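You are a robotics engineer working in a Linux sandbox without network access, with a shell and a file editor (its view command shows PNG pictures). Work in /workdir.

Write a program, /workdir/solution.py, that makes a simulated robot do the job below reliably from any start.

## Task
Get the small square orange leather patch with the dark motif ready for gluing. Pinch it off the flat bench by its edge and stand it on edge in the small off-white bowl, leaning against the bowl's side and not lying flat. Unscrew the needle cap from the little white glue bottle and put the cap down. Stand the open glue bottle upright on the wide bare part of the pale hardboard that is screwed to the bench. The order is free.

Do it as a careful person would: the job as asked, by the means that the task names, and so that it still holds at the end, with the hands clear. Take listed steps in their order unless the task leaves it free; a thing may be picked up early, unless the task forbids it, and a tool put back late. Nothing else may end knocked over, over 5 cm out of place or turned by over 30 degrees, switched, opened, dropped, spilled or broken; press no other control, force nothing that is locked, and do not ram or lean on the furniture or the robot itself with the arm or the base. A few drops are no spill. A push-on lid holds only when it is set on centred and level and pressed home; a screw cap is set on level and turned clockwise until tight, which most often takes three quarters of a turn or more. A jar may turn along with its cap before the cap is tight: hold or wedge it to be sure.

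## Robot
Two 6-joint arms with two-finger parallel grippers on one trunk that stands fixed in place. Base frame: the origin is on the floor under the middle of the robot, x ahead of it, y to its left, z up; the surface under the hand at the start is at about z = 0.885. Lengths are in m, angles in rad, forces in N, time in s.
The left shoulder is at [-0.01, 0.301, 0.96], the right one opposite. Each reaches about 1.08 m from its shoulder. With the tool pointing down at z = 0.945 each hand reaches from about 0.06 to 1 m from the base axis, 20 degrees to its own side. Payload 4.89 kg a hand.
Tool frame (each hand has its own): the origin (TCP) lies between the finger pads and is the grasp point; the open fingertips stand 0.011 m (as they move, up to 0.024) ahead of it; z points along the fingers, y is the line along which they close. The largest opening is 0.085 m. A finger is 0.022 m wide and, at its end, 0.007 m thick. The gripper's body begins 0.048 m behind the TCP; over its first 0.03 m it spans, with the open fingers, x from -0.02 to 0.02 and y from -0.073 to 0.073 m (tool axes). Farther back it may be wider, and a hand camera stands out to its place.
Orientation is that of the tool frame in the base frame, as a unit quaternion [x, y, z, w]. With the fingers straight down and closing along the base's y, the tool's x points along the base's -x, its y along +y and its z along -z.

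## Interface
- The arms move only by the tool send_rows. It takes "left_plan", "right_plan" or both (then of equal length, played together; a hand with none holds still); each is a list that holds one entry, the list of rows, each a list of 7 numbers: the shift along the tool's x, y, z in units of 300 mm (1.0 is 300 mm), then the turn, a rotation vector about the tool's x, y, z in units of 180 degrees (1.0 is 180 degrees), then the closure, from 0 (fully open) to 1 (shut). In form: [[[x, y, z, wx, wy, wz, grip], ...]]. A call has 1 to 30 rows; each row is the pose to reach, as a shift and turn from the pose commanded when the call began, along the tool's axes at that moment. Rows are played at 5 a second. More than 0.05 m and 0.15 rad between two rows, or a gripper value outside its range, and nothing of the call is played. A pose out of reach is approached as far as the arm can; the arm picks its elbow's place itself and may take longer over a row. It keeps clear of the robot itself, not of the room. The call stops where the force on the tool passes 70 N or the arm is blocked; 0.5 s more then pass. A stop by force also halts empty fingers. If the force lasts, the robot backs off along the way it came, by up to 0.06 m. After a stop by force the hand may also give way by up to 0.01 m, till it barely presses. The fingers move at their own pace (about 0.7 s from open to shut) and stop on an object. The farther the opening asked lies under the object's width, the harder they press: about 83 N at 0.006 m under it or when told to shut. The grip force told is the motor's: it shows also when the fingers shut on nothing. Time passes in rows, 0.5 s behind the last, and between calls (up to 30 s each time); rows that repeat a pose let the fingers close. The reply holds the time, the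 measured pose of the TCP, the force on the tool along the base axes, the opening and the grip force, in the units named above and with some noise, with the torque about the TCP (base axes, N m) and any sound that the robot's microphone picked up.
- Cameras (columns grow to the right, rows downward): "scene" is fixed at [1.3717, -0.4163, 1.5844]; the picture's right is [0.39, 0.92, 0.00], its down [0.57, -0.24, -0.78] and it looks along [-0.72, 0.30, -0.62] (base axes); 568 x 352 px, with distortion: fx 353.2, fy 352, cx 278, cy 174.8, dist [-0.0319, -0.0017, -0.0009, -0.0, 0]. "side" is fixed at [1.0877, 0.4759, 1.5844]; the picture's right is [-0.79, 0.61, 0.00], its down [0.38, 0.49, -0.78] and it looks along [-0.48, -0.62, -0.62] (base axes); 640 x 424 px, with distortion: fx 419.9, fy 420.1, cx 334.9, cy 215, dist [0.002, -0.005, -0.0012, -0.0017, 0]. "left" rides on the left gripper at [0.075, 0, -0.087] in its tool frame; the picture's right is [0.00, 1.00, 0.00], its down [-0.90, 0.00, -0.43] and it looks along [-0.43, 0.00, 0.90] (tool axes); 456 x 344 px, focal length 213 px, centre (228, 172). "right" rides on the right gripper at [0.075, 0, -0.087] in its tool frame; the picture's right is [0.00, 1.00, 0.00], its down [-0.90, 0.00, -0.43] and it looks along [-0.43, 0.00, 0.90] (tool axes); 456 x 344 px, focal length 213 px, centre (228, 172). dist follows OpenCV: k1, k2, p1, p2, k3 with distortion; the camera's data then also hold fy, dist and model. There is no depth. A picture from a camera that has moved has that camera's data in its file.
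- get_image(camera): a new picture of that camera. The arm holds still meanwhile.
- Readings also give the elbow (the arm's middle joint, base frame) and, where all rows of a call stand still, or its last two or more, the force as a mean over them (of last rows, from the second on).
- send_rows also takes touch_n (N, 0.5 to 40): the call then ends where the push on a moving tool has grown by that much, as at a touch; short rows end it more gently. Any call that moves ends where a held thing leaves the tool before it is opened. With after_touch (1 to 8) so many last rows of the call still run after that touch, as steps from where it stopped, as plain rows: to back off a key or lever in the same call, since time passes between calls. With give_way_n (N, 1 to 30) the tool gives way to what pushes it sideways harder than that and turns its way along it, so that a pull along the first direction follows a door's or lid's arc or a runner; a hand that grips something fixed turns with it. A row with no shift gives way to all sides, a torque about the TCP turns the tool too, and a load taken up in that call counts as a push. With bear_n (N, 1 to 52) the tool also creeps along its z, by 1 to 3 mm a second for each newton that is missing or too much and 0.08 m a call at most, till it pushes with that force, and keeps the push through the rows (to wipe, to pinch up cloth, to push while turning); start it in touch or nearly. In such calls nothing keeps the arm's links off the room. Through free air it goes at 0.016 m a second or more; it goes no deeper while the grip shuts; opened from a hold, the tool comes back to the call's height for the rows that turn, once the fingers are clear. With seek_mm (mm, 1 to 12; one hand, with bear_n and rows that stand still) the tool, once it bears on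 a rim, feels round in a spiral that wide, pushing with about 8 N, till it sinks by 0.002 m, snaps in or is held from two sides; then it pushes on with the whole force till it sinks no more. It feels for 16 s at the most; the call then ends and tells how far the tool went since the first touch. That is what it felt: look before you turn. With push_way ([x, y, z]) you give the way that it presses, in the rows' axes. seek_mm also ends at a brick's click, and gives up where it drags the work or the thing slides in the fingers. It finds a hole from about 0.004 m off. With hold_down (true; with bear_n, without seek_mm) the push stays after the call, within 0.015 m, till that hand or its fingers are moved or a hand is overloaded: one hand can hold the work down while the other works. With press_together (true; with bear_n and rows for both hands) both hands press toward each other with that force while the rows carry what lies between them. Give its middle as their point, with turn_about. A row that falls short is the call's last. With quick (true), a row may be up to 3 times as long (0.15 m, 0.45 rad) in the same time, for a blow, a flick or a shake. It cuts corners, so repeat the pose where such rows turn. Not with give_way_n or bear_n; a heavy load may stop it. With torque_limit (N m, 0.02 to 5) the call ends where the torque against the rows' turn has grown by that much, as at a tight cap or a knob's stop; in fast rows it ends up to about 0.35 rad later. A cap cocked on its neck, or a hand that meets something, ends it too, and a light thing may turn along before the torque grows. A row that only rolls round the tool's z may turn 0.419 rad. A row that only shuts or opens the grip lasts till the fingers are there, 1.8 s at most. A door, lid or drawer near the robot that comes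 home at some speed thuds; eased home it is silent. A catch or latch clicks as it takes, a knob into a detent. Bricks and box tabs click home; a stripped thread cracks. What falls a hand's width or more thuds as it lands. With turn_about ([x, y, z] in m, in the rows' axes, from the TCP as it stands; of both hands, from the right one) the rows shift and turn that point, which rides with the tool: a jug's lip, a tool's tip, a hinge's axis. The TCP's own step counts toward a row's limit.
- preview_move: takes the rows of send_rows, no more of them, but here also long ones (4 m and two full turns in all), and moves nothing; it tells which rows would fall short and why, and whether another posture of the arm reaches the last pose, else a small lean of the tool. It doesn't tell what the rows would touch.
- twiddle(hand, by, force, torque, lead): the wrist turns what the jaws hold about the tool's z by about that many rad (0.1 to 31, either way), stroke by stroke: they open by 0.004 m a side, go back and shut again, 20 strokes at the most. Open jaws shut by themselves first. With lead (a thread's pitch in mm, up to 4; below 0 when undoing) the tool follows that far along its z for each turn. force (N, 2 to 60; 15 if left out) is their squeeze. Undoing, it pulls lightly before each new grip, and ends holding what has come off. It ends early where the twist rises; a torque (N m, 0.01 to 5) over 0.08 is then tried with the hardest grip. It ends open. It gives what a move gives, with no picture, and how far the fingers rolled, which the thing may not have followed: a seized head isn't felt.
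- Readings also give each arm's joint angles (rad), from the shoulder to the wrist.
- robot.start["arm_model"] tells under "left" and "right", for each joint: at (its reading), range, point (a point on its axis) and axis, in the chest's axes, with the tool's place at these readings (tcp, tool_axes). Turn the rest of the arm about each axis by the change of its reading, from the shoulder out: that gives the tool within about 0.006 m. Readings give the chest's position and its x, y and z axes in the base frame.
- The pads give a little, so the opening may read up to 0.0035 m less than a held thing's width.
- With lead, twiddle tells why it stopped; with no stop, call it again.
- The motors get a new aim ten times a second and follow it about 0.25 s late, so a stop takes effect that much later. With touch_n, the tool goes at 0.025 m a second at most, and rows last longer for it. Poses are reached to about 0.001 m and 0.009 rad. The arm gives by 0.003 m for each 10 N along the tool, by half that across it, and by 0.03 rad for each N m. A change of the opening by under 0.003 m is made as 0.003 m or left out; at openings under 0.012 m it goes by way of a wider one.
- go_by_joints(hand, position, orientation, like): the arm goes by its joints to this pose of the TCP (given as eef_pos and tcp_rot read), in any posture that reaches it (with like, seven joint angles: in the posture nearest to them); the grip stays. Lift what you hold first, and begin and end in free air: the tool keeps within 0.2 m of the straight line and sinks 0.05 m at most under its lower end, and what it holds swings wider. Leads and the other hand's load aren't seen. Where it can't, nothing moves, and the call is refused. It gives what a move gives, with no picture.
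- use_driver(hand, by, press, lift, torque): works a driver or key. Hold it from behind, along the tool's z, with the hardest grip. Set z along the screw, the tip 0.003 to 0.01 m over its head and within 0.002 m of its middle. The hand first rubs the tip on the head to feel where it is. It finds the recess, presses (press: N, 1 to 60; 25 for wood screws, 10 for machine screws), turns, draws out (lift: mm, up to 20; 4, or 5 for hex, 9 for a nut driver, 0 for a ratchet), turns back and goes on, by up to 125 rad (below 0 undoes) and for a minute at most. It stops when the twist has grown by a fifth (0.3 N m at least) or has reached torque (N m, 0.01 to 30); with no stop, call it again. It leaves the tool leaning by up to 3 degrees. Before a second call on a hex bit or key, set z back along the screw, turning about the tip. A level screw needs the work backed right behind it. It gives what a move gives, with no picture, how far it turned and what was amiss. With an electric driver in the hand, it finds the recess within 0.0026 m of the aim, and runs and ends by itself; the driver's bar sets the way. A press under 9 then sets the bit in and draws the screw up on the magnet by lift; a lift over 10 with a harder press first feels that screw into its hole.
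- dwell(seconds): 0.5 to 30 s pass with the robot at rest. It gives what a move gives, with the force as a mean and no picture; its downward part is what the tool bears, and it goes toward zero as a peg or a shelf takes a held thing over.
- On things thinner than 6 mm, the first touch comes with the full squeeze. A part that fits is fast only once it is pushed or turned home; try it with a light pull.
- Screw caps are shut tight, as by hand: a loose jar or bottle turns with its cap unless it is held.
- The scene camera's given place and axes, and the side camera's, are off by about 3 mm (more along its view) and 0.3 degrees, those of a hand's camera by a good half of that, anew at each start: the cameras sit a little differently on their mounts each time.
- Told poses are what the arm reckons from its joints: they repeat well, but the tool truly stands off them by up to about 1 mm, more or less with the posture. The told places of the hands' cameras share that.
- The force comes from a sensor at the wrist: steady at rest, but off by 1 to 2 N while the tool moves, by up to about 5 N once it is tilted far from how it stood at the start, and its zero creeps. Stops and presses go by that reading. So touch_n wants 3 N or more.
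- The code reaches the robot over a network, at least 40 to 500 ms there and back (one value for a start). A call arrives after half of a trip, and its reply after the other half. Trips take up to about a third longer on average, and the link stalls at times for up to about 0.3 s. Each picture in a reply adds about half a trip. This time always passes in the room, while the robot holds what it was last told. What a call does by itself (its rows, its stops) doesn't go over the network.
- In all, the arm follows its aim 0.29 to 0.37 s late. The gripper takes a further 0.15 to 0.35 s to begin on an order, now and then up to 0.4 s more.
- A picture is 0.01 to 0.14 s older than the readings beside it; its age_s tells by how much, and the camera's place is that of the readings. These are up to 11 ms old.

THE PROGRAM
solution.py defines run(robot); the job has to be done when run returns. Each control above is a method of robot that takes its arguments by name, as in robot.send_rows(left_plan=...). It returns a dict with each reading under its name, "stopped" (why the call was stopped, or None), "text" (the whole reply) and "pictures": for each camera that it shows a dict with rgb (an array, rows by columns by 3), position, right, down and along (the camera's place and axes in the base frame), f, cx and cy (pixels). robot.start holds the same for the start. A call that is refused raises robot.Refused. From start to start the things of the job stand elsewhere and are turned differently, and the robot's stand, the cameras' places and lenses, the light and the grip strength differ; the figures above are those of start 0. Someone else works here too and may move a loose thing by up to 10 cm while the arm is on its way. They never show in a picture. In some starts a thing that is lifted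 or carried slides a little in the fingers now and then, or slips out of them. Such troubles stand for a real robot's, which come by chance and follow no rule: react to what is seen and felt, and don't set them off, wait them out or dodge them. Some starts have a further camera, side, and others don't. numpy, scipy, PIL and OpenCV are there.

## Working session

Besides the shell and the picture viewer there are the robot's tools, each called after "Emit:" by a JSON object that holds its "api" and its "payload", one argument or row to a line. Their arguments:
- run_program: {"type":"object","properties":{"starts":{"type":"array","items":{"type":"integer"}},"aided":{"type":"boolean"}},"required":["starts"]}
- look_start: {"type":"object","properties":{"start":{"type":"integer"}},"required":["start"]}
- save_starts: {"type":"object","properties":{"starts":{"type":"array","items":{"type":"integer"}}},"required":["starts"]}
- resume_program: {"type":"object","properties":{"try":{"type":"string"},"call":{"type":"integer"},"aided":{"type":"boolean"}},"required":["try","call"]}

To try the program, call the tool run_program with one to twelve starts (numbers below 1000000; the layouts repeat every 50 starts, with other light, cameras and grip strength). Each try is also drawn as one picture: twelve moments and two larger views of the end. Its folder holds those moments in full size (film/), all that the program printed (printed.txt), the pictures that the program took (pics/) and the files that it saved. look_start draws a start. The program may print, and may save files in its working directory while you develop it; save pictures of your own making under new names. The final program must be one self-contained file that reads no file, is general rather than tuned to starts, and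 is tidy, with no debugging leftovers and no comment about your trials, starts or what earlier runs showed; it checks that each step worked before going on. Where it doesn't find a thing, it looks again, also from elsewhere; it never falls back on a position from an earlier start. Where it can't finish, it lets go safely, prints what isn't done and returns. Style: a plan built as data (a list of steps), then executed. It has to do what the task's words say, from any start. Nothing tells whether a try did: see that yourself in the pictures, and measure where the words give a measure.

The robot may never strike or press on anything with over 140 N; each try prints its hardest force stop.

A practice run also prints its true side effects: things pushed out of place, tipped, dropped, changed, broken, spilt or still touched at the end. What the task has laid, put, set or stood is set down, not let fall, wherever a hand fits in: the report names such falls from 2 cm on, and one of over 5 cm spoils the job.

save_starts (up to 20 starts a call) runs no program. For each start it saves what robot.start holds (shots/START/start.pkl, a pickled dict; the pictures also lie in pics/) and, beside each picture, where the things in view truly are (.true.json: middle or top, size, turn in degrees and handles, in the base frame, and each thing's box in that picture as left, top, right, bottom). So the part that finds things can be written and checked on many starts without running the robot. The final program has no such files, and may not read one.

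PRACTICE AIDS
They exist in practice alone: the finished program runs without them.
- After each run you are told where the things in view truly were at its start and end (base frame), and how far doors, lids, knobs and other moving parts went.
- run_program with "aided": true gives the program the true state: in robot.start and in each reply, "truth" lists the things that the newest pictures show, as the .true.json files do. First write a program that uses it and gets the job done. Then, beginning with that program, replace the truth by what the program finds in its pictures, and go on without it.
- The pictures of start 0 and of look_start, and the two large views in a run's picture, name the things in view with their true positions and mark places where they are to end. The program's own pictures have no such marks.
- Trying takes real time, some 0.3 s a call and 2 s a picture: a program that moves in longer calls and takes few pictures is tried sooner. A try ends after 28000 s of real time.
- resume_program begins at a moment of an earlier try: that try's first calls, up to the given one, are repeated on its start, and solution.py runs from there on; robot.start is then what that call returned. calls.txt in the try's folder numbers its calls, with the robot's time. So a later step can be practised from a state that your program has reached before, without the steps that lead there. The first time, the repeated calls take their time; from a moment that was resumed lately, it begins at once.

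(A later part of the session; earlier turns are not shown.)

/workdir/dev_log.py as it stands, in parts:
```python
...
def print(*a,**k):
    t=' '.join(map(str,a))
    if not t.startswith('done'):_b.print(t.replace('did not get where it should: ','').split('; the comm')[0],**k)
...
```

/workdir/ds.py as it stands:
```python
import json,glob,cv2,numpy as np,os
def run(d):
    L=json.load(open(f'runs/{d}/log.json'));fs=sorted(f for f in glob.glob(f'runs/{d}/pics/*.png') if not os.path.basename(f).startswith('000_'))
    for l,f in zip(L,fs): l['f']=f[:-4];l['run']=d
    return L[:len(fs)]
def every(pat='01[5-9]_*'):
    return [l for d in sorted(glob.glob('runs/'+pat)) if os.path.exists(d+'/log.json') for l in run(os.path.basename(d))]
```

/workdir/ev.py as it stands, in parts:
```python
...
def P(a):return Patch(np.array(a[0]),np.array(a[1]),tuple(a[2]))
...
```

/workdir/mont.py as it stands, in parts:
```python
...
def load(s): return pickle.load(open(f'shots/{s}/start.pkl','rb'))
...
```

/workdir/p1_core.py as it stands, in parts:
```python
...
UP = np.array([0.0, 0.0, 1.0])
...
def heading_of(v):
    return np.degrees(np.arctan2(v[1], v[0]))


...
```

Emit:
{"api": "run_program", "payload": {
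  "starts": [13,7,11,18,19,20,32,37],
  "aided": true
}}

```text
start 13: the program ran to its end; ended at 336 s after 170 calls; force stops 0; side effects: none; picture: runs/034_start13/film.png
truly, at the start (base frame, m): square leather patch middle [0.421, -0.09, 0.886], turned -161.0 degrees; dye dish middle [0.34, -0.198, 0.903], turned 140.0 degrees; glue bottle middle [0.938, 0.091, 0.923], turned -90.0 degrees; bare hardboard top [0.71, -0.425, 0.888], turned -90.0 degrees; rounded leather panel middle [0.68, 0.213, 0.891], turned -89.0 degrees; rounded leather panel middle [0.686, 0.206, 0.893], turned -86.0 degrees; rounded leather panel middle [0.695, 0.192, 0.896], turned -85.0 degrees; rounded leather panel middle [0.697, 0.197, 0.894], turned -83.0 degrees; lever punch ram middle [0.71, -0.675, 1.066], slid to -0.0 (shut 0.0, open 0.036); rotary tool switch middle [0.641, 0.351, 0.918], slid to 0.0 (shut 0.0, open 0.007); rosette tooling stamp middle [0.675, -0.556, 0.893], turned -90.0 degrees; rotary tool middle [0.676, 0.347, 0.9], turned -6.0 degrees; leather pocket strip middle [0.703, 0.034, 0.89], turned -86.0 degrees; leather pocket strip middle [0.706, 0.025, 0.892], turned -90.0 degrees; leather pocket strip middle [0.715, 0.013, 0.894], turned -98.0 degrees; leather pocket strip middle [0.717, 0.013, 0.895], turned -98.0 degrees
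truly, at the end (base frame, m): square leather patch middle [0.359, -0.213, 0.913], turned 67.0 degrees; dye dish middle [0.34, -0.198, 0.903], turned 140.0 degrees; glue bottle middle [0.64, -0.391, 0.921], turned -128.0 degrees; bare hardboard top [0.71, -0.425, 0.888], turned -90.0 degrees; lever punch ram middle [0.71, -0.675, 1.066], slid to -0.0 (shut 0.0, open 0.036); rosette tooling stamp middle [0.675, -0.556, 0.893], turned -90.0 degrees; rotary tool middle [0.676, 0.347, 0.9], turned -6.0 degrees; lever punch lever middle [0.738, -0.729, 1.221], turned to -0.0 degrees (shut 0.0, open 90.0); needle cap middle [0.719, -0.39, 0.908], turned -127.0 degrees
truly, parts that move: lever punch ram slides from 0 (shut) to 36 (open) mm: -0 at the start, -0 to -0 on the way, -0 at the end; rotary tool switch slides from 0 (shut) to 7 (open) mm: 0 at the start, 0 to 0 on the way, 0 at the end; lever punch lever turns from 0 (shut) to 90 (open) degrees: -0 at the start, -0 to -0 on the way, -0 at the end; sanding drum turns from 0 (shut) to 360 (open) degrees: 0 at the start, 0 to 0 on the way, 0 at the end
lean 78 77 lean 77 77

start 7: the program ran to its end; ended at 444 s after 221 calls; force stops 0; side effects: none; picture: runs/034_start7/film.png
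truly, at the start (base frame, m): square leather patch middle [0.352, 0.118, 0.886], turned 2.0 degrees; dye dish middle [0.381, -0.46, 0.903], turned -108.0 degrees; glue bottle middle [0.888, 0.141, 0.923], turned -90.0 degrees; bare hardboard top [0.66, -0.375, 0.888], turned -90.0 degrees; rounded leather panel middle [0.646, 0.242, 0.896], turned -85.0 degrees; leather pocket strip middle [0.653, 0.084, 0.89], turned -86.0 degrees; leather pocket strip middle [0.656, 0.075, 0.892], turned -90.0 degrees; rounded leather panel middle [0.636, 0.256, 0.893], turned -86.0 degrees; rounded leather panel middle [0.63, 0.263, 0.891], turned -89.0 degrees; rounded leather panel middle [0.647, 0.247, 0.894], turned -83.0 degrees; leather pocket strip middle [0.665, 0.063, 0.894], turned -98.0 degrees; leather pocket strip middle [0.667, 0.062, 0.895], turned -98.0 degrees; camouflage wallet blank middle [0.678, -0.104, 0.892], turned -104.0 degrees; lever punch ram middle [0.66, -0.625, 1.066], slid to -0.0 (shut 0.0, open 0.036); rosette tooling stamp middle [0.625, -0.506, 0.893], turned -90.0 degrees; grid mat middle [0.729, 0.05, 0.889], turned -90.0 degrees
truly, at the end (base frame, m): square leather patch middle [0.382, -0.461, 0.898], turned -134.0 degrees; dye dish middle [0.381, -0.46, 0.903], turned -108.0 degrees; glue bottle middle [0.589, -0.342, 0.921], turned -94.0 degrees; bare hardboard top [0.66, -0.375, 0.888], turned -90.0 degrees; lever punch ram middle [0.66, -0.625, 1.066], slid to -0.0 (shut 0.0, open 0.036); lever punch lever middle [0.688, -0.679, 1.221], turned to -0.0 degrees (shut 0.0, open 90.0); rosette tooling stamp middle [0.625, -0.506, 0.893], turned -90.0 degrees; rotary tool middle [0.626, 0.397, 0.9], turned -6.0 degrees; needle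 cap middle [0.668, -0.34, 0.908], turned -69.0 degrees; rounded leather panel middle [0.63, 0.263, 0.891], turned -89.0 degrees; rounded leather panel middle [0.636, 0.256, 0.893], turned -86.0 degrees; rounded leather panel middle [0.647, 0.247, 0.894], turned -83.0 degrees; rounded leather panel middle [0.646, 0.242, 0.896], turned -85.0 degrees; sanding drum middle [0.726, 0.385, 0.9], turned to 0.0 degrees (shut 0.0, open 360.0)
truly, parts that move: lever punch ram slides from 0 (shut) to 36 (open) mm: -0 at the start, -0 to -0 on the way, -0 at the end; sanding drum turns from 0 (shut) to 360 (open) degrees: 0 at the start, 0 to 0 on the way, 0 at the end; lever punch lever turns from 0 (shut) to 90 (open) degrees: -0 at the start, -0 to -0 on the way, -0 at the end; gauge lift key slides from 0 (shut) to 16 (open) mm: -0 at the start, -0 to -0 on the way, -0 at the end
lean None 21 empty_bowl: there is no room to tip the patch out of the bowl
lean None 21 empty_bowl: there is no room to tip the patch out of the bowl
lean None 21 empty_bowl: there is no room to tip the patch out of the bowl
lean None 21 empty_bowl: there is no room to tip the patch out of the bowl
lean None 21 empty_bowl: there is no room to tip the patch out of the bowl
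lean None 21 empty_bowl: there is no room to tip the patch out of the bowl
lean None 21 empty_bowl: there is no room to tip the patch out of the bowl
lean None 21 lean None 21 empty_bowl: there is no room to tip the patch out of the bowl
lean None 21 empty_bowl: there is no room to tip the patch out of the bowl
lean None 21 empty_bowl: there is no room to tip the patch out of the bowl
lean None 21 empty_bowl: there is no room to tip the patch out of the bowl
lean None 21 empty_bowl: there is no room to tip the patch out of the bowl
lean None 21 empty_bowl: there is no room to tip the patch out of the bowl
lean None 21 empty_bowl: there is no room to tip the patch out of the bowl
lean None 21 empty_bowl: there is no room to tip the patch out of the bowl
lean None 21 NOT DONE: lean the patch in the bowl

start 11: the program ran to its end; ended at 458 s after 202 calls; force stops 0; side effects: none; picture: runs/034_start11/film.png
truly, at the start (base frame, m): square leather patch middle [0.449, -0.084, 0.886], turned 9.0 degrees; dye dish middle [0.488, -0.234, 0.903], turned -168.0 degrees; glue bottle middle [0.938, 0.141, 0.923], turned -90.0 degrees; bare hardboard top [0.71, -0.375, 0.888], turned -90.0 degrees; leather pocket strip middle [0.703, 0.084, 0.89], turned -86.0 degrees; leather pocket strip middle [0.706, 0.075, 0.892], turned -90.0 degrees; leather pocket strip middle [0.715, 0.063, 0.894], turned -98.0 degrees; leather pocket strip middle [0.717, 0.063, 0.895], turned -98.0 degrees; rosette tooling stamp middle [0.675, -0.506, 0.893], turned -90.0 degrees; rounded leather panel middle [0.695, 0.242, 0.896], turned -85.0 degrees; rounded leather panel middle [0.686, 0.256, 0.893], turned -86.0 degrees; rounded leather panel middle [0.68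, 0.263, 0.891], turned -89.0 degrees; rounded leather panel middle [0.697, 0.247, 0.894], turned -83.0 degrees; lever punch ram middle [0.71, -0.625, 1.066], slid to -0.0 (shut 0.0, open 0.036); camouflage wallet blank middle [0.728, -0.104, 0.892], turned -104.0 degrees; grid mat middle [0.779, 0.05, 0.889], turned -90.0 degrees
truly, at the end (base frame, m): square leather patch middle [0.511, -0.225, 0.913], turned -55.0 degrees; dye dish middle [0.488, -0.234, 0.903], turned -168.0 degrees; glue bottle middle [0.638, -0.34, 0.921], turned -56.0 degrees; bare hardboard top [0.71, -0.375, 0.888], turned -90.0 degrees; lever punch ram middle [0.71, -0.625, 1.066], slid to -0.0 (shut 0.0, open 0.036); lever punch lever middle [0.738, -0.679, 1.221], turned to -0.0 degrees (shut 0.0, open 90.0); rosette tooling stamp middle [0.675, -0.506, 0.893], turned -90.0 degrees; rotary tool middle [0.676, 0.397, 0.9], turned -6.0 degrees
truly, parts that move: lever punch ram slides from 0 (shut) to 36 (open) mm: -0 at the start, -0 to -0 on the way, -0 at the end; lever punch lever turns from 0 (shut) to 90 (open) degrees: -0 at the start, -0 to -0 on the way, -0 at the end; sanding drum turns from 0 (shut) to 360 (open) degrees: 0 at the start, 0 to 0 on the way, 0 at the end
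stand_bottle: the bottle has slipped in the hand
lean 77 77 lean 77 77

start 18: the program ran to its end; ended at 439 s after 213 calls; force stops 0; side effects: none; picture: runs/034_start18/film.png
truly, at the start (base frame, m): square leather patch middle [0.388, -0.013, 0.886], turned 16.0 degrees; dye dish middle [0.378, -0.506, 0.903], turned 41.0 degrees; glue bottle middle [0.938, 0.091, 0.923], turned -90.0 degrees; bare hardboard top [0.71, -0.425, 0.888], turned -90.0 degrees; leather pocket strip middle [0.703, 0.034, 0.89], turned -86.0 degrees; leather pocket strip middle [0.706, 0.025, 0.892], turned -90.0 degrees; rosette tooling stamp middle [0.675, -0.556, 0.893], turned -90.0 degrees; leather pocket strip middle [0.715, 0.013, 0.894], turned -98.0 degrees; rounded leather panel middle [0.695, 0.192, 0.896], turned -85.0 degrees; leather pocket strip middle [0.717, 0.013, 0.895], turned -98.0 degrees; rounded leather panel middle [0.686, 0.206, 0.893], turned -86.0 degrees; rounded leather panel middle [0.68, 0.213, 0.891], turned -89.0 degrees; rounded leather panel middle [0.697, 0.197, 0.894], turned -83.0 degrees; lever punch ram middle [0.71, -0.675, 1.066], slid to -0.0 (shut 0.0, open 0.036); camouflage wallet blank middle [0.728, -0.154, 0.892], turned -104.0 degrees; grid mat middle [0.779, 0.0, 0.889], turned -90.0 degrees
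truly, at the end (base frame, m): square leather patch middle [0.379, -0.507, 0.898], turned -140.0 degrees; dye dish middle [0.378, -0.506, 0.903], turned 41.0 degrees; glue bottle middle [0.639, -0.392, 0.921], turned -130.0 degrees; bare hardboard top [0.71, -0.425, 0.888], turned -90.0 degrees; lever punch ram middle [0.71, -0.675, 1.066], slid to -0.0 (shut 0.0, open 0.036); rosette tooling stamp middle [0.675, -0.556, 0.893], turned -90.0 degrees; rotary tool middle [0.676, 0.347, 0.9], turned -6.0 degrees; lever punch lever middle [0.738, -0.729, 1.221], turned to -0.0 degrees (shut 0.0, open 90.0); needle cap middle [0.719, -0.388, 0.908], turned -125.0 degrees
truly, parts that move: lever punch ram slides from 0 (shut) to 36 (open) mm: -0 at the start, -0 to -0 on the way, -0 at the end; lever punch lever turns from 0 (shut) to 90 (open) degrees: -0 at the start, -0 to -0 on the way, -0 at the end; sanding drum turns from 0 (shut) to 360 (open) degrees: 0 at the start, 0 to 0 on the way, 0 at the end
lean None 21 empty_bowl: there is no room to tip the patch out of the bowl
lean None 21 empty_bowl: there is no room to tip the patch out of the bowl
lean None 21 empty_bowl: there is no room to tip the patch out of the bowl
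lean None 21 empty_bowl: there is no room to tip the patch out of the bowl
lean None 21 empty_bowl: there is no room to tip the patch out of the bowl
lean None 21 empty_bowl: there is no room to tip the patch out of the bowl
lean None 21 empty_bowl: there is no room to tip the patch out of the bowl
lean None 21 lean None 21 empty_bowl: there is no room to tip the patch out of the bowl
lean None 21 empty_bowl: there is no room to tip the patch out of the bowl
lean None 21 empty_bowl: there is no room to tip the patch out of the bowl
lean None 21 empty_bowl: there is no room to tip the patch out of the bowl
lean None 21 empty_bowl: there is no room to tip the patch out of the bowl
lean None 21 empty_bowl: there is no room to tip the patch out of the bowl
lean None 21 empty_bowl: there is no room to tip the patch out of the bowl
lean None 21 empty_bowl: there is no room to tip the patch out of the bowl
lean None 21 NOT DONE: lean the patch in the bowl

start 19: the program ran to its end; ended at 612 s after 306 calls; force stops 0; side effects: none; picture: runs/034_start19/film.png
truly, at the start (base frame, m): square leather patch middle [0.487, -0.061, 0.886], turned -84.0 degrees; dye dish middle [0.324, -0.329, 0.903], turned -106.0 degrees; glue bottle middle [0.988, 0.141, 0.923], turned -90.0 degrees; bare hardboard top [0.76, -0.375, 0.888], turned -90.0 degrees; lever punch ram middle [0.76, -0.625, 1.066], slid to -0.0 (shut 0.0, open 0.036); rosette tooling stamp middle [0.725, -0.506, 0.893], turned -90.0 degrees; lever punch lever middle [0.788, -0.679, 1.221], turned to -0.0 degrees (shut 0.0, open 90.0); rounded leather panel middle [0.73, 0.263, 0.891], turned -89.0 degrees; rounded leather panel middle [0.746, 0.242, 0.896], turned -85.0 degrees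; rounded leather panel middle [0.736, 0.256, 0.893], turned -86.0 degrees; rounded leather panel middle [0.747, 0.247, 0.894], turned -83.0 degrees; leather pocket strip middle [0.753, 0.084, 0.89], turned -86.0 degrees; leather pocket strip middle [0.756, 0.075, 0.892], turned -90.0 degrees; leather pocket strip middle [0.765, 0.063, 0.894], turned -98.0 degrees; leather pocket strip middle [0.767, 0.062, 0.895], turned -98.0 degrees; rotary tool middle [0.726, 0.397, 0.9], turned -6.0 degrees
truly, at the end (base frame, m): square leather patch middle [0.33, -0.304, 0.913], turned 8.0 degrees; dye dish middle [0.327, -0.328, 0.903], turned -100.0 degrees; glue bottle middle [0.686, -0.34, 0.921], turned -128.0 degrees; bare hardboard top [0.76, -0.375, 0.888], turned -90.0 degrees; lever punch ram middle [0.76, -0.625, 1.066], slid to -0.0 (shut 0.0, open 0.036); lever punch lever middle [0.788, -0.679, 1.221], turned to -0.0 degrees (shut 0.0, open 90.0)
truly, parts that move: lever punch ram slides from 0 (shut) to 36 (open) mm: -0 at the start, -0 to -0 on the way, -0 at the end; lever punch lever turns from 0 (shut) to 90 (open) degrees: -0 at the start, -0 to -0 on the way, -0 at the end; gauge lift key slides from 0 (shut) to 16 (open) mm: -0 at the start, -0 to -0 on the way, -0 at the end; sanding drum turns from 0 (shut) to 360 (open) degrees: 0 at the start, 0 to 0 on the way, 0 at the end; top drawer slides from 0 (shut) to 475 (open) mm: 0 at the start, 0 to 0 on the way, 0 at the end; second drawer slides from 0 (shut) to 475 (open) mm: 0 at the start, 0 to 0 on the way, 0 at the end
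lean None 20 lean None 18 empty_bowl: the bowl is no longer where it was seen
lean None 18 lean 77 76 lean 77 76

start 20: the program ran to its end; ended at 628 s after 291 calls; force stops 0; side effects: dye dish was pushed out of place; picture: runs/034_start20/film.png
truly, at the start (base frame, m): square leather patch middle [0.343, -0.281, 0.886], turned -138.0 degrees; dye dish middle [0.478, -0.154, 0.903], turned -158.0 degrees; glue bottle middle [0.938, 0.141, 0.923], turned -90.0 degrees; bare hardboard top [0.71, -0.375, 0.888], turned -90.0 degrees; rounded leather panel middle [0.695, 0.242, 0.896], turned -85.0 degrees; rounded leather panel middle [0.68, 0.263, 0.891], turned -89.0 degrees; rounded leather panel middle [0.686, 0.256, 0.893], turned -86.0 degrees; rounded leather panel middle [0.697, 0.247, 0.894], turned -83.0 degrees; lever punch ram middle [0.71, -0.625, 1.066], slid to -0.0 (shut 0.0, open 0.036); rosette tooling stamp middle [0.675, -0.506, 0.893], turned -90.0 degrees; leather pocket strip middle [0.703, 0.084, 0.89], turned -86.0 degrees; leather pocket strip middle [0.706, 0.075, 0.892], turned -90.0 degrees; rotary tool switch middle [0.641, 0.401, 0.918], slid to 0.0 (shut 0.0, open 0.007); leather pocket strip middle [0.715, 0.063, 0.894], turned -98.0 degrees; leather pocket strip middle [0.717, 0.063, 0.895], turned -98.0 degrees
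truly, at the end (base frame, m): square leather patch middle [0.46, -0.114, 0.912], turned 133.0 degrees; dye dish middle [0.438, -0.123, 0.903], turned -155.0 degrees; glue bottle middle [0.639, -0.342, 0.921], turned -129.0 degrees; bare hardboard top [0.71, -0.375, 0.888], turned -90.0 degrees; rotary tool switch middle [0.641, 0.401, 0.918], slid to 0.0 (shut 0.0, open 0.007); lever punch ram middle [0.71, -0.625, 1.066], slid to -0.0 (shut 0.0, open 0.036); lever punch lever middle [0.738, -0.679, 1.221], turned to -0.0 degrees (shut 0.0, open 90.0); rosette tooling stamp middle [0.675, -0.506, 0.893], turned -90.0 degrees; rotary tool middle [0.676, 0.397, 0.9], turned -6.0 degrees
truly, parts that move: lever punch ram slides from 0 (shut) to 36 (open) mm: -0 at the start, -0 to -0 on the way, -0 at the end; rotary tool switch slides from 0 (shut) to 7 (open) mm: 0 at the start, 0 to 0 on the way, 0 at the end; lever punch lever turns from 0 (shut) to 90 (open) degrees: -0 at the start, -0 to -0 on the way, -0 at the end; sanding drum turns from 0 (shut) to 360 (open) degrees: 0 at the start, 0 to 0 on the way, 0 at the end
lean 49 50 lean None 23 empty_bowl: the right hand stopped in row 10 (right hand): the held thing left the tool
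lean None 22 lean 75 74 lean 75 74

start 32: the program ran to its end; ended at 443 s after 228 calls; force stops 0; side effects: none; picture: runs/034_start32/film.png
truly, at the start (base frame, m): square leather patch middle [0.285, 0.179, 0.886], turned 69.0 degrees; dye dish middle [0.316, -0.436, 0.903], turned -128.0 degrees; glue bottle middle [0.888, 0.141, 0.923], turned -90.0 degrees; bare hardboard top [0.66, -0.375, 0.888], turned -90.0 degrees; rounded leather panel middle [0.645, 0.242, 0.896], turned -85.0 degrees; rounded leather panel middle [0.636, 0.256, 0.893], turned -86.0 degrees; rounded leather panel middle [0.647, 0.247, 0.894], turned -83.0 degrees; rounded leather panel middle [0.63, 0.263, 0.891], turned -89.0 degrees; leather pocket strip middle [0.653, 0.084, 0.89], turned -86.0 degrees; leather pocket strip middle [0.656, 0.075, 0.892], turned -90.0 degrees; leather pocket strip middle [0.667, 0.063, 0.895], turned -98.0 degrees; leather pocket strip middle [0.665, 0.063, 0.894], turned -98.0 degrees; rotary tool switch middle [0.591, 0.401, 0.918], slid to 0.0 (shut 0.0, open 0.007); rotary tool middle [0.626, 0.397, 0.9], turned -6.0 degrees; grid mat middle [0.729, 0.05, 0.889], turned -90.0 degrees; sanding drum middle [0.726, 0.386, 0.9], turned to 0.0 degrees (shut 0.0, open 360.0)
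truly, at the end (base frame, m): square leather patch middle [0.316, -0.437, 0.898], turned 0.0 degrees; dye dish middle [0.316, -0.436, 0.903], turned -128.0 degrees; glue bottle middle [0.592, -0.342, 0.921], turned -128.0 degrees; bare hardboard top [0.66, -0.375, 0.888], turned -90.0 degrees; lever punch ram middle [0.66, -0.625, 1.066], slid to -0.0 (shut 0.0, open 0.036); lever punch lever middle [0.688, -0.679, 1.221], turned to -0.0 degrees (shut 0.0, open 90.0); rosette tooling stamp middle [0.625, -0.506, 0.893], turned -90.0 degrees; rotary tool middle [0.626, 0.397, 0.9], turned -6.0 degrees; needle cap middle [0.669, -0.338, 0.908], turned -127.0 degrees; rounded leather panel middle [0.63, 0.263, 0.891], turned -89.0 degrees; rounded leather panel middle [0.636, 0.256, 0.893], turned -86.0 degrees; rounded leather panel middle [0.647, 0.247, 0.894], turned -83.0 degrees; rounded leather panel middle [0.645, 0.242, 0.896], turned -85.0 degrees; sanding drum middle [0.726, 0.386, 0.9], turned to 0.0 degrees (shut 0.0, open 360.0)
truly, parts that move: rotary tool switch slides from 0 (shut) to 7 (open) mm: 0 at the start, 0 to 0 on the way, 0 at the end; sanding drum turns from 0 (shut) to 360 (open) degrees: 0 at the start, 0 to 0 on the way, 0 at the end; lever punch ram slides from 0 (shut) to 36 (open) mm: -0 at the start, -0 to -0 on the way, -0 at the end; lever punch lever turns from 0 (shut) to 90 (open) degrees: -0 at the start, -0 to -0 on the way, -0 at the end
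lean None 23 empty_bowl: there is no room to tip the patch out of the bowl
lean None 23 empty_bowl: there is no room to tip the patch out of the bowl
lean None 23 empty_bowl: there is no room to tip the patch out of the bowl
lean None 23 empty_bowl: there is no room to tip the patch out of the bowl
lean None 23 empty_bowl: there is no room to tip the patch out of the bowl
lean None 23 empty_bowl: there is no room to tip the patch out of the bowl
lean None 23 empty_bowl: there is no room to tip the patch out of the bowl
lean None 23 lean None 23 empty_bowl: there is no room to tip the patch out of the bowl
lean None 23 empty_bowl: there is no room to tip the patch out of the bowl
lean None 23 empty_bowl: there is no room to tip the patch out of the bowl
lean None 23 empty_bowl: there is no room to tip the patch out of the bowl
lean None 23 empty_bowl: there is no room to tip the patch out of the bowl
lean None 23 empty_bowl: there is no room to tip the patch out of the bowl
lean None 23 empty_bowl: there is no room to tip the patch out of the bowl
lean None 23 empty_bowl: there is no room to tip the patch out of the bowl
lean None 23 NOT DONE: lean the patch in the bowl

start 37: the program ran to its end; ended at 365 s after 164 calls; force stops 0; side effects: none; picture: runs/034_start37/film.png
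truly, at the start (base frame, m): square leather patch middle [0.323, -0.031, 0.886], turned 122.0 degrees; dye dish middle [0.314, -0.346, 0.903], turned 162.0 degrees; glue bottle middle [0.888, 0.141, 0.923], turned -90.0 degrees; bare hardboard top [0.66, -0.375, 0.888], turned -90.0 degrees; leather pocket strip middle [0.653, 0.084, 0.89], turned -86.0 degrees; leather pocket strip middle [0.656, 0.075, 0.892], turned -90.0 degrees; leather pocket strip middle [0.667, 0.062, 0.895], turned -98.0 degrees; leather pocket strip middle [0.665, 0.063, 0.894], turned -98.0 degrees; rounded leather panel middle [0.646, 0.242, 0.896], turned -85.0 degrees; rounded leather panel middle [0.647, 0.247, 0.894], turned -83.0 degrees; rounded leather panel middle [0.636, 0.256, 0.893], turned -86.0 degrees; rounded leather panel middle [0.63, 0.263, 0.891], turned -89.0 degrees; grid mat middle [0.729, 0.05, 0.889], turned -90.0 degrees; camouflage wallet blank middle [0.678, -0.104, 0.892], turned -104.0 degrees; rotary tool switch middle [0.591, 0.401, 0.918], slid to 0.0 (shut 0.0, open 0.007); rotary tool middle [0.626, 0.397, 0.9], turned -6.0 degrees
truly, at the end (base frame, m): square leather patch middle [0.31, -0.37, 0.913], turned 7.0 degrees; dye dish middle [0.314, -0.346, 0.903], turned 162.0 degrees; glue bottle middle [0.586, -0.343, 0.921], turned -127.0 degrees; bare hardboard top [0.66, -0.375, 0.888], turned -90.0 degrees; lever punch ram middle [0.66, -0.625, 1.066], slid to -0.0 (shut 0.0, open 0.036); lever punch lever middle [0.688, -0.679, 1.221], turned to -0.0 degrees (shut 0.0, open 90.0); rosette tooling stamp middle [0.625, -0.506, 0.893], turned -90.0 degrees; rotary tool middle [0.626, 0.397, 0.9], turned -6.0 degrees; needle cap middle [0.666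, -0.339, 0.908], turned -125.0 degrees; rounded leather panel middle [0.63, 0.263, 0.891], turned -89.0 degrees; rounded leather panel middle [0.636, 0.256, 0.893], turned -86.0 degrees; rounded leather panel middle [0.647, 0.247, 0.894], turned -83.0 degrees; rounded leather panel middle [0.646, 0.242, 0.896], turned -85.0 degrees; sanding drum middle [0.726, 0.385, 0.9], turned to 0.0 degrees (shut 0.0, open 360.0)
truly, parts that move: rotary tool switch slides from 0 (shut) to 7 (open) mm: 0 at the start, 0 to 0 on the way, 0 at the end; lever punch ram slides from 0 (shut) to 36 (open) mm: -0 at the start, -0 to -0 on the way, -0 at the end; sanding drum turns from 0 (shut) to 360 (open) degrees: 0 at the start, 0 to 0 on the way, 0 at the end; lever punch lever turns from 0 (shut) to 90 (open) degrees: -0 at the start, -0 to -0 on the way, -0 at the end
lean 76 77 lean 76 77
```

```bash
cd /workdir; cat > rl.py <<'E'
from ev import *
import sys
for d in sorted(sum([glob.glob('runs/'+p) for p in sys.argv[1:]],[])):
    r=d[5:]
    if not glob.glob(d+'/log.json'):continue
    A=every(r);M=json.load(open(d+'/moves.json'))
    for k,m in enumerate(M):
        if m[1]=='lean_patch' and m[4]==1 and m[8]<1:
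            l=[l for l in A if l['t']<m[0]][-1];nx=[l for l in A if l['t']>m[0] and l['tag']=='look_into_bowl']
            if not nx:continue
            R=np.array(l['R']);way=-np.cross(R[:,1],UP);side=np.cross(UP,way)
            b=np.array(l['truth']['dye dish']['centre']);p=l['truth']['square leather patch'];b2=np.array(nx[0]['truth']['dye dish']['centre'])
            est=np.array([f[2] for f in l['found'] if f[0] in('find_bowl','bowl_is_at')][0])
            c=np.array(p['centre']);t=p['tilt'];foot=c+.024*(way*np.cos(np.radians(t))-UP*np.sin(np.radians(t)))
            mv=np.array(M[k-1][6])-np.array(l['p'])
            print(r,l['side'][0],'h%4.0f'%heading_of(way),'berr %4.1f %4.1f'%((est-b)@way*1e3,(est-b)@side*1e3),'foot %5.1f side %4.1f z %4.1f'%((foot-b)@way*1e3,(c-b)@side*1e3,foot[2]*1e3-890),'tilt',t,
              'mv %4.1f dz %4.1f'%(mv@way*1e3,mv[2]*1e3),'T' if M[k-1][5] else '-','w %.1f f %.1f'%(M[k-1][7]*1e3,M[k-1][8]),'bowlmv %4.1f'%((b2-b)@way*1e3),'yaw %3.0f'%((l['truth']['dye dish']['yaw']-heading_of(way))%180),'->',nx[0]['truth']['square leather patch']['tilt'])
E
python3 rl.py '028_*' '029_*' '030_*' '034_*'
```

```text
028_start2 l h 140 berr  1.5 -0.5 foot -10.9 side  0.7 z  5.6 tilt 77 mv -8.5 dz -4.6 T w 41.6 f 5.5 bowlmv  0.0 yaw 134 -> 73
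029_start1 r h-160 berr  1.5  0.6 foot -11.2 side  0.4 z  4.4 tilt 79 mv -8.8 dz -4.6 T w 41.9 f 6.4 bowlmv  0.0 yaw  71 -> 77
029_start12 r h 100 berr  0.4 -0.3 foot -11.8 side  0.6 z  3.2 tilt 82 mv -8.0 dz -3.4 T w 41.6 f 3.1 bowlmv  0.0 yaw  13 -> 19
029_start12 r h 100 berr  0.9 -0.1 foot -12.3 side  0.8 z  2.3 tilt 81 mv -7.7 dz -2.9 T w 41.6 f 2.6 bowlmv  0.2 yaw  12 -> 76
029_start3 r h-120 berr  2.0 -0.9 foot -11.1 side  0.4 z  4.4 tilt 80 mv -8.6 dz -5.0 T w 41.7 f 6.1 bowlmv  0.0 yaw 131 -> 78
029_start4 l h 140 berr  1.1 -0.0 foot -12.0 side -0.0 z  4.5 tilt 78 mv -7.4 dz -4.5 T w 42.1 f 7.2 bowlmv -0.6 yaw  81 -> 77
029_start6 l h 160 berr  1.6  0.2 foot -13.3 side  0.2 z  3.3 tilt 81 mv -7.8 dz -2.6 T w 41.6 f 6.9 bowlmv -1.3 yaw  42 -> 77
030_start0 r h  80 berr -0.2 -0.3 foot -13.1 side  0.0 z  3.4 tilt 80 mv -8.8 dz -3.4 T w 42.1 f 8.8 bowlmv -1.2 yaw 179 -> 78
030_start10 r h 160 berr  1.7  0.0 foot -12.0 side  0.6 z  4.4 tilt 80 mv -7.5 dz -3.9 T w 41.6 f 3.2 bowlmv  0.0 yaw 138 -> 78
030_start11 r h-160 berr  1.9  0.9 foot -12.0 side -0.5 z  5.4 tilt 80 mv -8.4 dz -5.4 T w 42.2 f 6.0 bowlmv -0.9 yaw 172 -> 20
030_start13 r h 160 berr  1.3 -0.0 foot -12.7 side  2.4 z  3.4 tilt 80 mv -7.9 dz -3.0 T w 41.5 f 7.1 bowlmv -0.9 yaw 160 -> 75
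030_start14 r h 160 berr  1.0  0.3 foot -13.3 side  1.1 z  4.4 tilt 80 mv -7.7 dz -3.5 T w 41.6 f 4.1 bowlmv  0.0 yaw  52 -> 75
030_start15 r h-120 berr  0.9 -1.2 foot -11.5 side -0.1 z  4.4 tilt 79 mv -8.2 dz -4.3 T w 41.6 f 3.4 bowlmv  0.0 yaw  78 -> 76
030_start16 r h 100 berr  1.6  0.8 foot -12.5 side -0.1 z  3.3 tilt 81 mv -8.2 dz -2.9 T w 42.0 f 6.7 bowlmv -1.2 yaw 110 -> 21
030_start16 r h 100 berr  1.9  0.7 foot -12.5 side -0.2 z  4.3 tilt 81 mv -7.7 dz -4.0 T w 42.0 f 15.2 bowlmv -1.2 yaw 111 -> 14
030_start16 r h 100 berr  1.9  0.8 foot -13.1 side -1.2 z  4.2 tilt 82 mv -8.1 dz -4.5 T w 42.0 f 7.5 bowlmv -1.0 yaw 110 -> 77
030_start17 r h 160 berr  1.7 -0.3 foot -12.0 side  0.4 z  4.4 tilt 80 mv -8.3 dz -4.2 T w 41.6 f 9.2 bowlmv -0.3 yaw  63 -> 76
030_start5 r h-160 berr  2.7  0.6 foot -13.0 side  0.8 z  4.3 tilt 81 mv -7.9 dz -4.5 T w 42.0 f 6.2 bowlmv -0.9 yaw 100 -> 79
030_start8 r h 120 berr  0.6 -0.2 foot -13.7 side -0.3 z  3.3 tilt 81 mv -8.1 dz -3.2 T w 41.6 f 5.8 bowlmv -1.4 yaw  43 -> 72
030_start9 r h-140 berr -0.3  0.3 foot -13.2 side  0.6 z  3.4 tilt 79 mv -7.2 dz -3.4 T w 41.6 f 7.3 bowlmv -1.4 yaw 131 -> 74
034_start11 r h-160 berr  2.1  1.4 foot -10.8 side  0.3 z  5.5 tilt 78 mv -8.6 dz -5.3 T w 42.2 f 6.3 bowlmv  0.0 yaw 172 -> 77
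034_start13 r h 140 berr  1.3  0.3 foot -12.9 side  0.1 z  4.4 tilt 80 mv -8.2 dz -4.5 T w 41.5 f 5.2 bowlmv  0.0 yaw 180 -> 77
034_start18 r h  80 berr  3.5  0.2 foot -11.0 side  0.6 z  5.2 tilt 82 mv -8.0 dz -5.4 T w 42.0 f 5.1 bowlmv  0.0 yaw 141 -> 21
034_start19 r h  80 berr  3.8  2.2 foot -10.0 side -0.5 z  5.4 tilt 80 mv -9.1 dz -5.2 T w 42.0 f 16.8 bowlmv  0.0 yaw 174 -> 20
034_start19 r h -60 berr  0.9  1.3 foot -11.2 side -0.8 z  5.6 tilt 77 mv -8.0 dz -4.9 T w 41.7 f 2.7 bowlmv  0.0 yaw 139 -> 18
034_start19 r h-100 berr  0.7  1.3 foot -11.9 side  0.0 z  5.6 tilt 77 mv -8.1 dz -5.7 T w 42.0 f 6.9 bowlmv -1.2 yaw 180 -> 76
034_start20 r h-160 berr  2.1 -0.1 foot -11.2 side  0.3 z  5.4 tilt 79 mv -8.4 dz -5.3 T w 41.6 f 7.0 bowlmv  0.0 yaw   2 -> 50
034_start20 r h-120 berr  2.6  0.6 foot -10.7 side  0.4 z  6.4 tilt 79 mv -7.9 dz -5.8 T w 41.6 f 6.8 bowlmv  0.0 yaw 143 -> 23
034_start20 r h-160 berr  2.1 -0.4 foot -10.9 side  1.4 z  5.4 tilt 79 mv -8.8 dz -4.5 T w 41.6 f 6.7 bowlmv  0.0 yaw   5 -> 74
034_start32 r h  40 berr  1.8 -2.2 foot -11.0 side  0.1 z  5.4 tilt 79 mv -8.2 dz -4.9 T w 41.6 f 10.4 bowlmv  0.0 yaw  12 -> 23
034_start37 r h  80 berr  1.4  0.6 foot -12.1 side  0.2 z  3.4 tilt 80 mv -8.0 dz -3.1 T w 41.6 f 2.8 bowlmv  0.0 yaw  82 -> 77
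034_start7 r h  80 berr  1.4  1.0 foot -12.1 side  0.2 z  3.4 tilt 80 mv -8.0 dz -4.0 T w 42.0 f 7.2 bowlmv  0.0 yaw 172 -> 21
```

```bash
cd /workdir
cat > rl2.py <<'E'
from ev import *
import sys
out=[]
for d in sorted(sum([glob.glob('runs/'+p) for p in sys.argv[1:]],[])):
    r=d[5:]
    A=every(r);M=json.load(open(d+'/moves.json'))
    for k,m in enumerate(M):
        if m[1]=='lean_patch' and m[4]==1 and m[8]<1:
            l=[l for l in A if l['t']<m[0]][-1];nx=[l for l in A if l['t']>m[0] and l['tag']=='look_into_bowl']
            if not nx:continue
            R=np.array(l['R']);way=-np.cross(R[:,1],UP);side=np.cross(UP,way)
            p=P([f[1] for f in l['found'] if f[0]=='find_held_patch'][0]);ax=R@p.axes
            p1=nx[0]['truth']['square leather patch'];b=np.array(nx[0]['truth']['dye dish']['centre'])
            fl=[x for x in A if x['t']<m[0] and x['tag']=='look_again'][-1];e=((fl['truth']['square leather patch']['yaw']+42-heading_of(-np.cross(np.array(fl['R'])[:,1],UP))+90)%360)-90
            out.append((round(e/180),p1['tilt'],'skews %5.1f %5.1f'%tuple(np.degrees(p.skews)),'roll %4.1f'%np.degrees(ax[2,1]),'e %4.0f'%e,'end off %5.1f %5.1f'%((np.array(p1['centre'])-b)@way*1e3,(np.array(p1['centre'])-b)@side*1e3),'ftz',p1['foot_top_z'],r))
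for o in sorted(out):print(*o)
E
python3 rl2.py '028_*' '029_*' '030_*' '034_*'; ls -ld --time-style=full-iso runs/034_* runs/033_* | awk '{print $7,$9}'
```

```text
0 18 skews   2.0   0.1 roll -0.6 e   -0 end off  -0.5  -0.9 ftz [0.884, 0.912] 034_start19
0 19 skews   2.3   1.0 roll -0.8 e    0 end off  -1.2  -0.8 ftz [0.883, 0.913] 029_start12
0 23 skews   2.5   1.4 roll -0.9 e   -0 end off  -0.6  -0.8 ftz [0.88, 0.916] 034_start32
0 23 skews   2.9   1.5 roll  0.1 e    0 end off  -0.9  -0.5 ftz [0.88, 0.916] 034_start20
0 50 skews   2.2   0.6 roll -0.4 e    0 end off -16.1  -0.6 ftz [0.874, 0.943] 034_start20
0 72 skews   2.0   0.6 roll  0.1 e   -0 end off -23.8  -1.2 ftz [0.87, 0.954] 030_start8
0 73 skews   4.1   2.1 roll  0.2 e   -1 end off -22.8  -0.8 ftz [0.87, 0.954] 028_start2
0 74 skews   2.4   1.1 roll -0.3 e    0 end off -23.4   0.1 ftz [0.87, 0.955] 030_start9
0 74 skews   2.5   1.9 roll -1.1 e   -0 end off -23.8  -0.9 ftz [0.87, 0.955] 034_start20
0 75 skews   2.2   1.4 roll  0.2 e   -0 end off -23.8   0.9 ftz [0.87, 0.955] 030_start13
0 75 skews   2.3   1.8 roll -0.6 e    1 end off -24.3  -0.3 ftz [0.87, 0.955] 030_start14
0 76 skews   2.0   0.6 roll -1.0 e    1 end off -24.0  -1.4 ftz [0.87, 0.955] 030_start17
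0 76 skews   2.1   0.9 roll -0.2 e   -0 end off -23.7  -1.0 ftz [0.87, 0.955] 030_start15
0 76 skews   2.6   1.1 roll -0.1 e   -0 end off -24.5  -0.7 ftz [0.87, 0.955] 029_start12
0 77 skews   1.7   1.1 roll -0.2 e    0 end off -24.3  -0.2 ftz [0.87, 0.956] 034_start37
0 77 skews   2.4   1.0 roll -0.2 e   -0 end off -23.1  -0.9 ftz [0.87, 0.955] 029_start6
0 77 skews   2.7   1.6 roll -0.0 e   -0 end off -24.2  -0.7 ftz [0.87, 0.955] 034_start13
0 78 skews   2.0   1.0 roll -0.5 e   -0 end off -24.0  -1.2 ftz [0.87, 0.956] 030_start10
0 78 skews   2.0  -0.0 roll -0.2 e   -1 end off -24.2  -0.1 ftz [0.87, 0.956] 029_start3
1 14 skews   0.8   3.4 roll -0.5 e  180 end off  -0.2  -1.0 ftz [0.888, 0.907] 030_start16
1 20 skews   0.1   2.9 roll -0.9 e  180 end off  -0.8  -1.2 ftz [0.882, 0.914] 034_start19
1 20 skews   0.7   2.4 roll  0.6 e  181 end off  -0.3  -0.9 ftz [0.882, 0.914] 030_start11
1 21 skews   0.9   2.5 roll -1.5 e  179 end off  -0.2  -1.0 ftz [0.881, 0.914] 030_start16
1 21 skews   1.0   2.6 roll -0.7 e  181 end off  -0.8  -1.2 ftz [0.881, 0.915] 034_start18
1 21 skews   1.2   3.1 roll -0.6 e  180 end off  -0.8  -1.2 ftz [0.881, 0.915] 034_start7
1 76 skews   0.5   1.9 roll -1.2 e  180 end off -24.2  -1.2 ftz [0.87, 0.955] 034_start19
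1 77 skews   0.3   3.2 roll  0.9 e  181 end off -24.5  -0.8 ftz [0.87, 0.956] 030_start16
1 77 skews   1.4   1.9 roll  0.8 e  180 end off -24.7  -0.8 ftz [0.87, 0.956] 034_start11
1 77 skews   1.7   3.0 roll  0.9 e  180 end off -23.5  -1.6 ftz [0.87, 0.956] 029_start4
1 77 skews  -0.1   0.8 roll -1.3 e  180 end off -24.7  -0.6 ftz [0.87, 0.956] 029_start1
1 78 skews   0.1   3.0 roll -0.7 e  181 end off -24.2  -1.2 ftz [0.87, 0.956] 030_start0
1 79 skews   1.4   1.0 roll -1.2 e  180 end off -23.8  -1.0 ftz [0.87, 0.956] 030_start5
11:34:22.142026183 runs/033_start11
11:52:20.321980122 runs/034_start11
11:50:10.717985659 runs/034_start13
11:51:54.181981238 runs/034_start18
11:55:05.457973067 runs/034_start19
11:54:53.317973586 runs/034_start20
11:52:19.301980165 runs/034_start32
11:50:43.245984269 runs/034_start37
11:52:04.797980785 runs/034_start7
```

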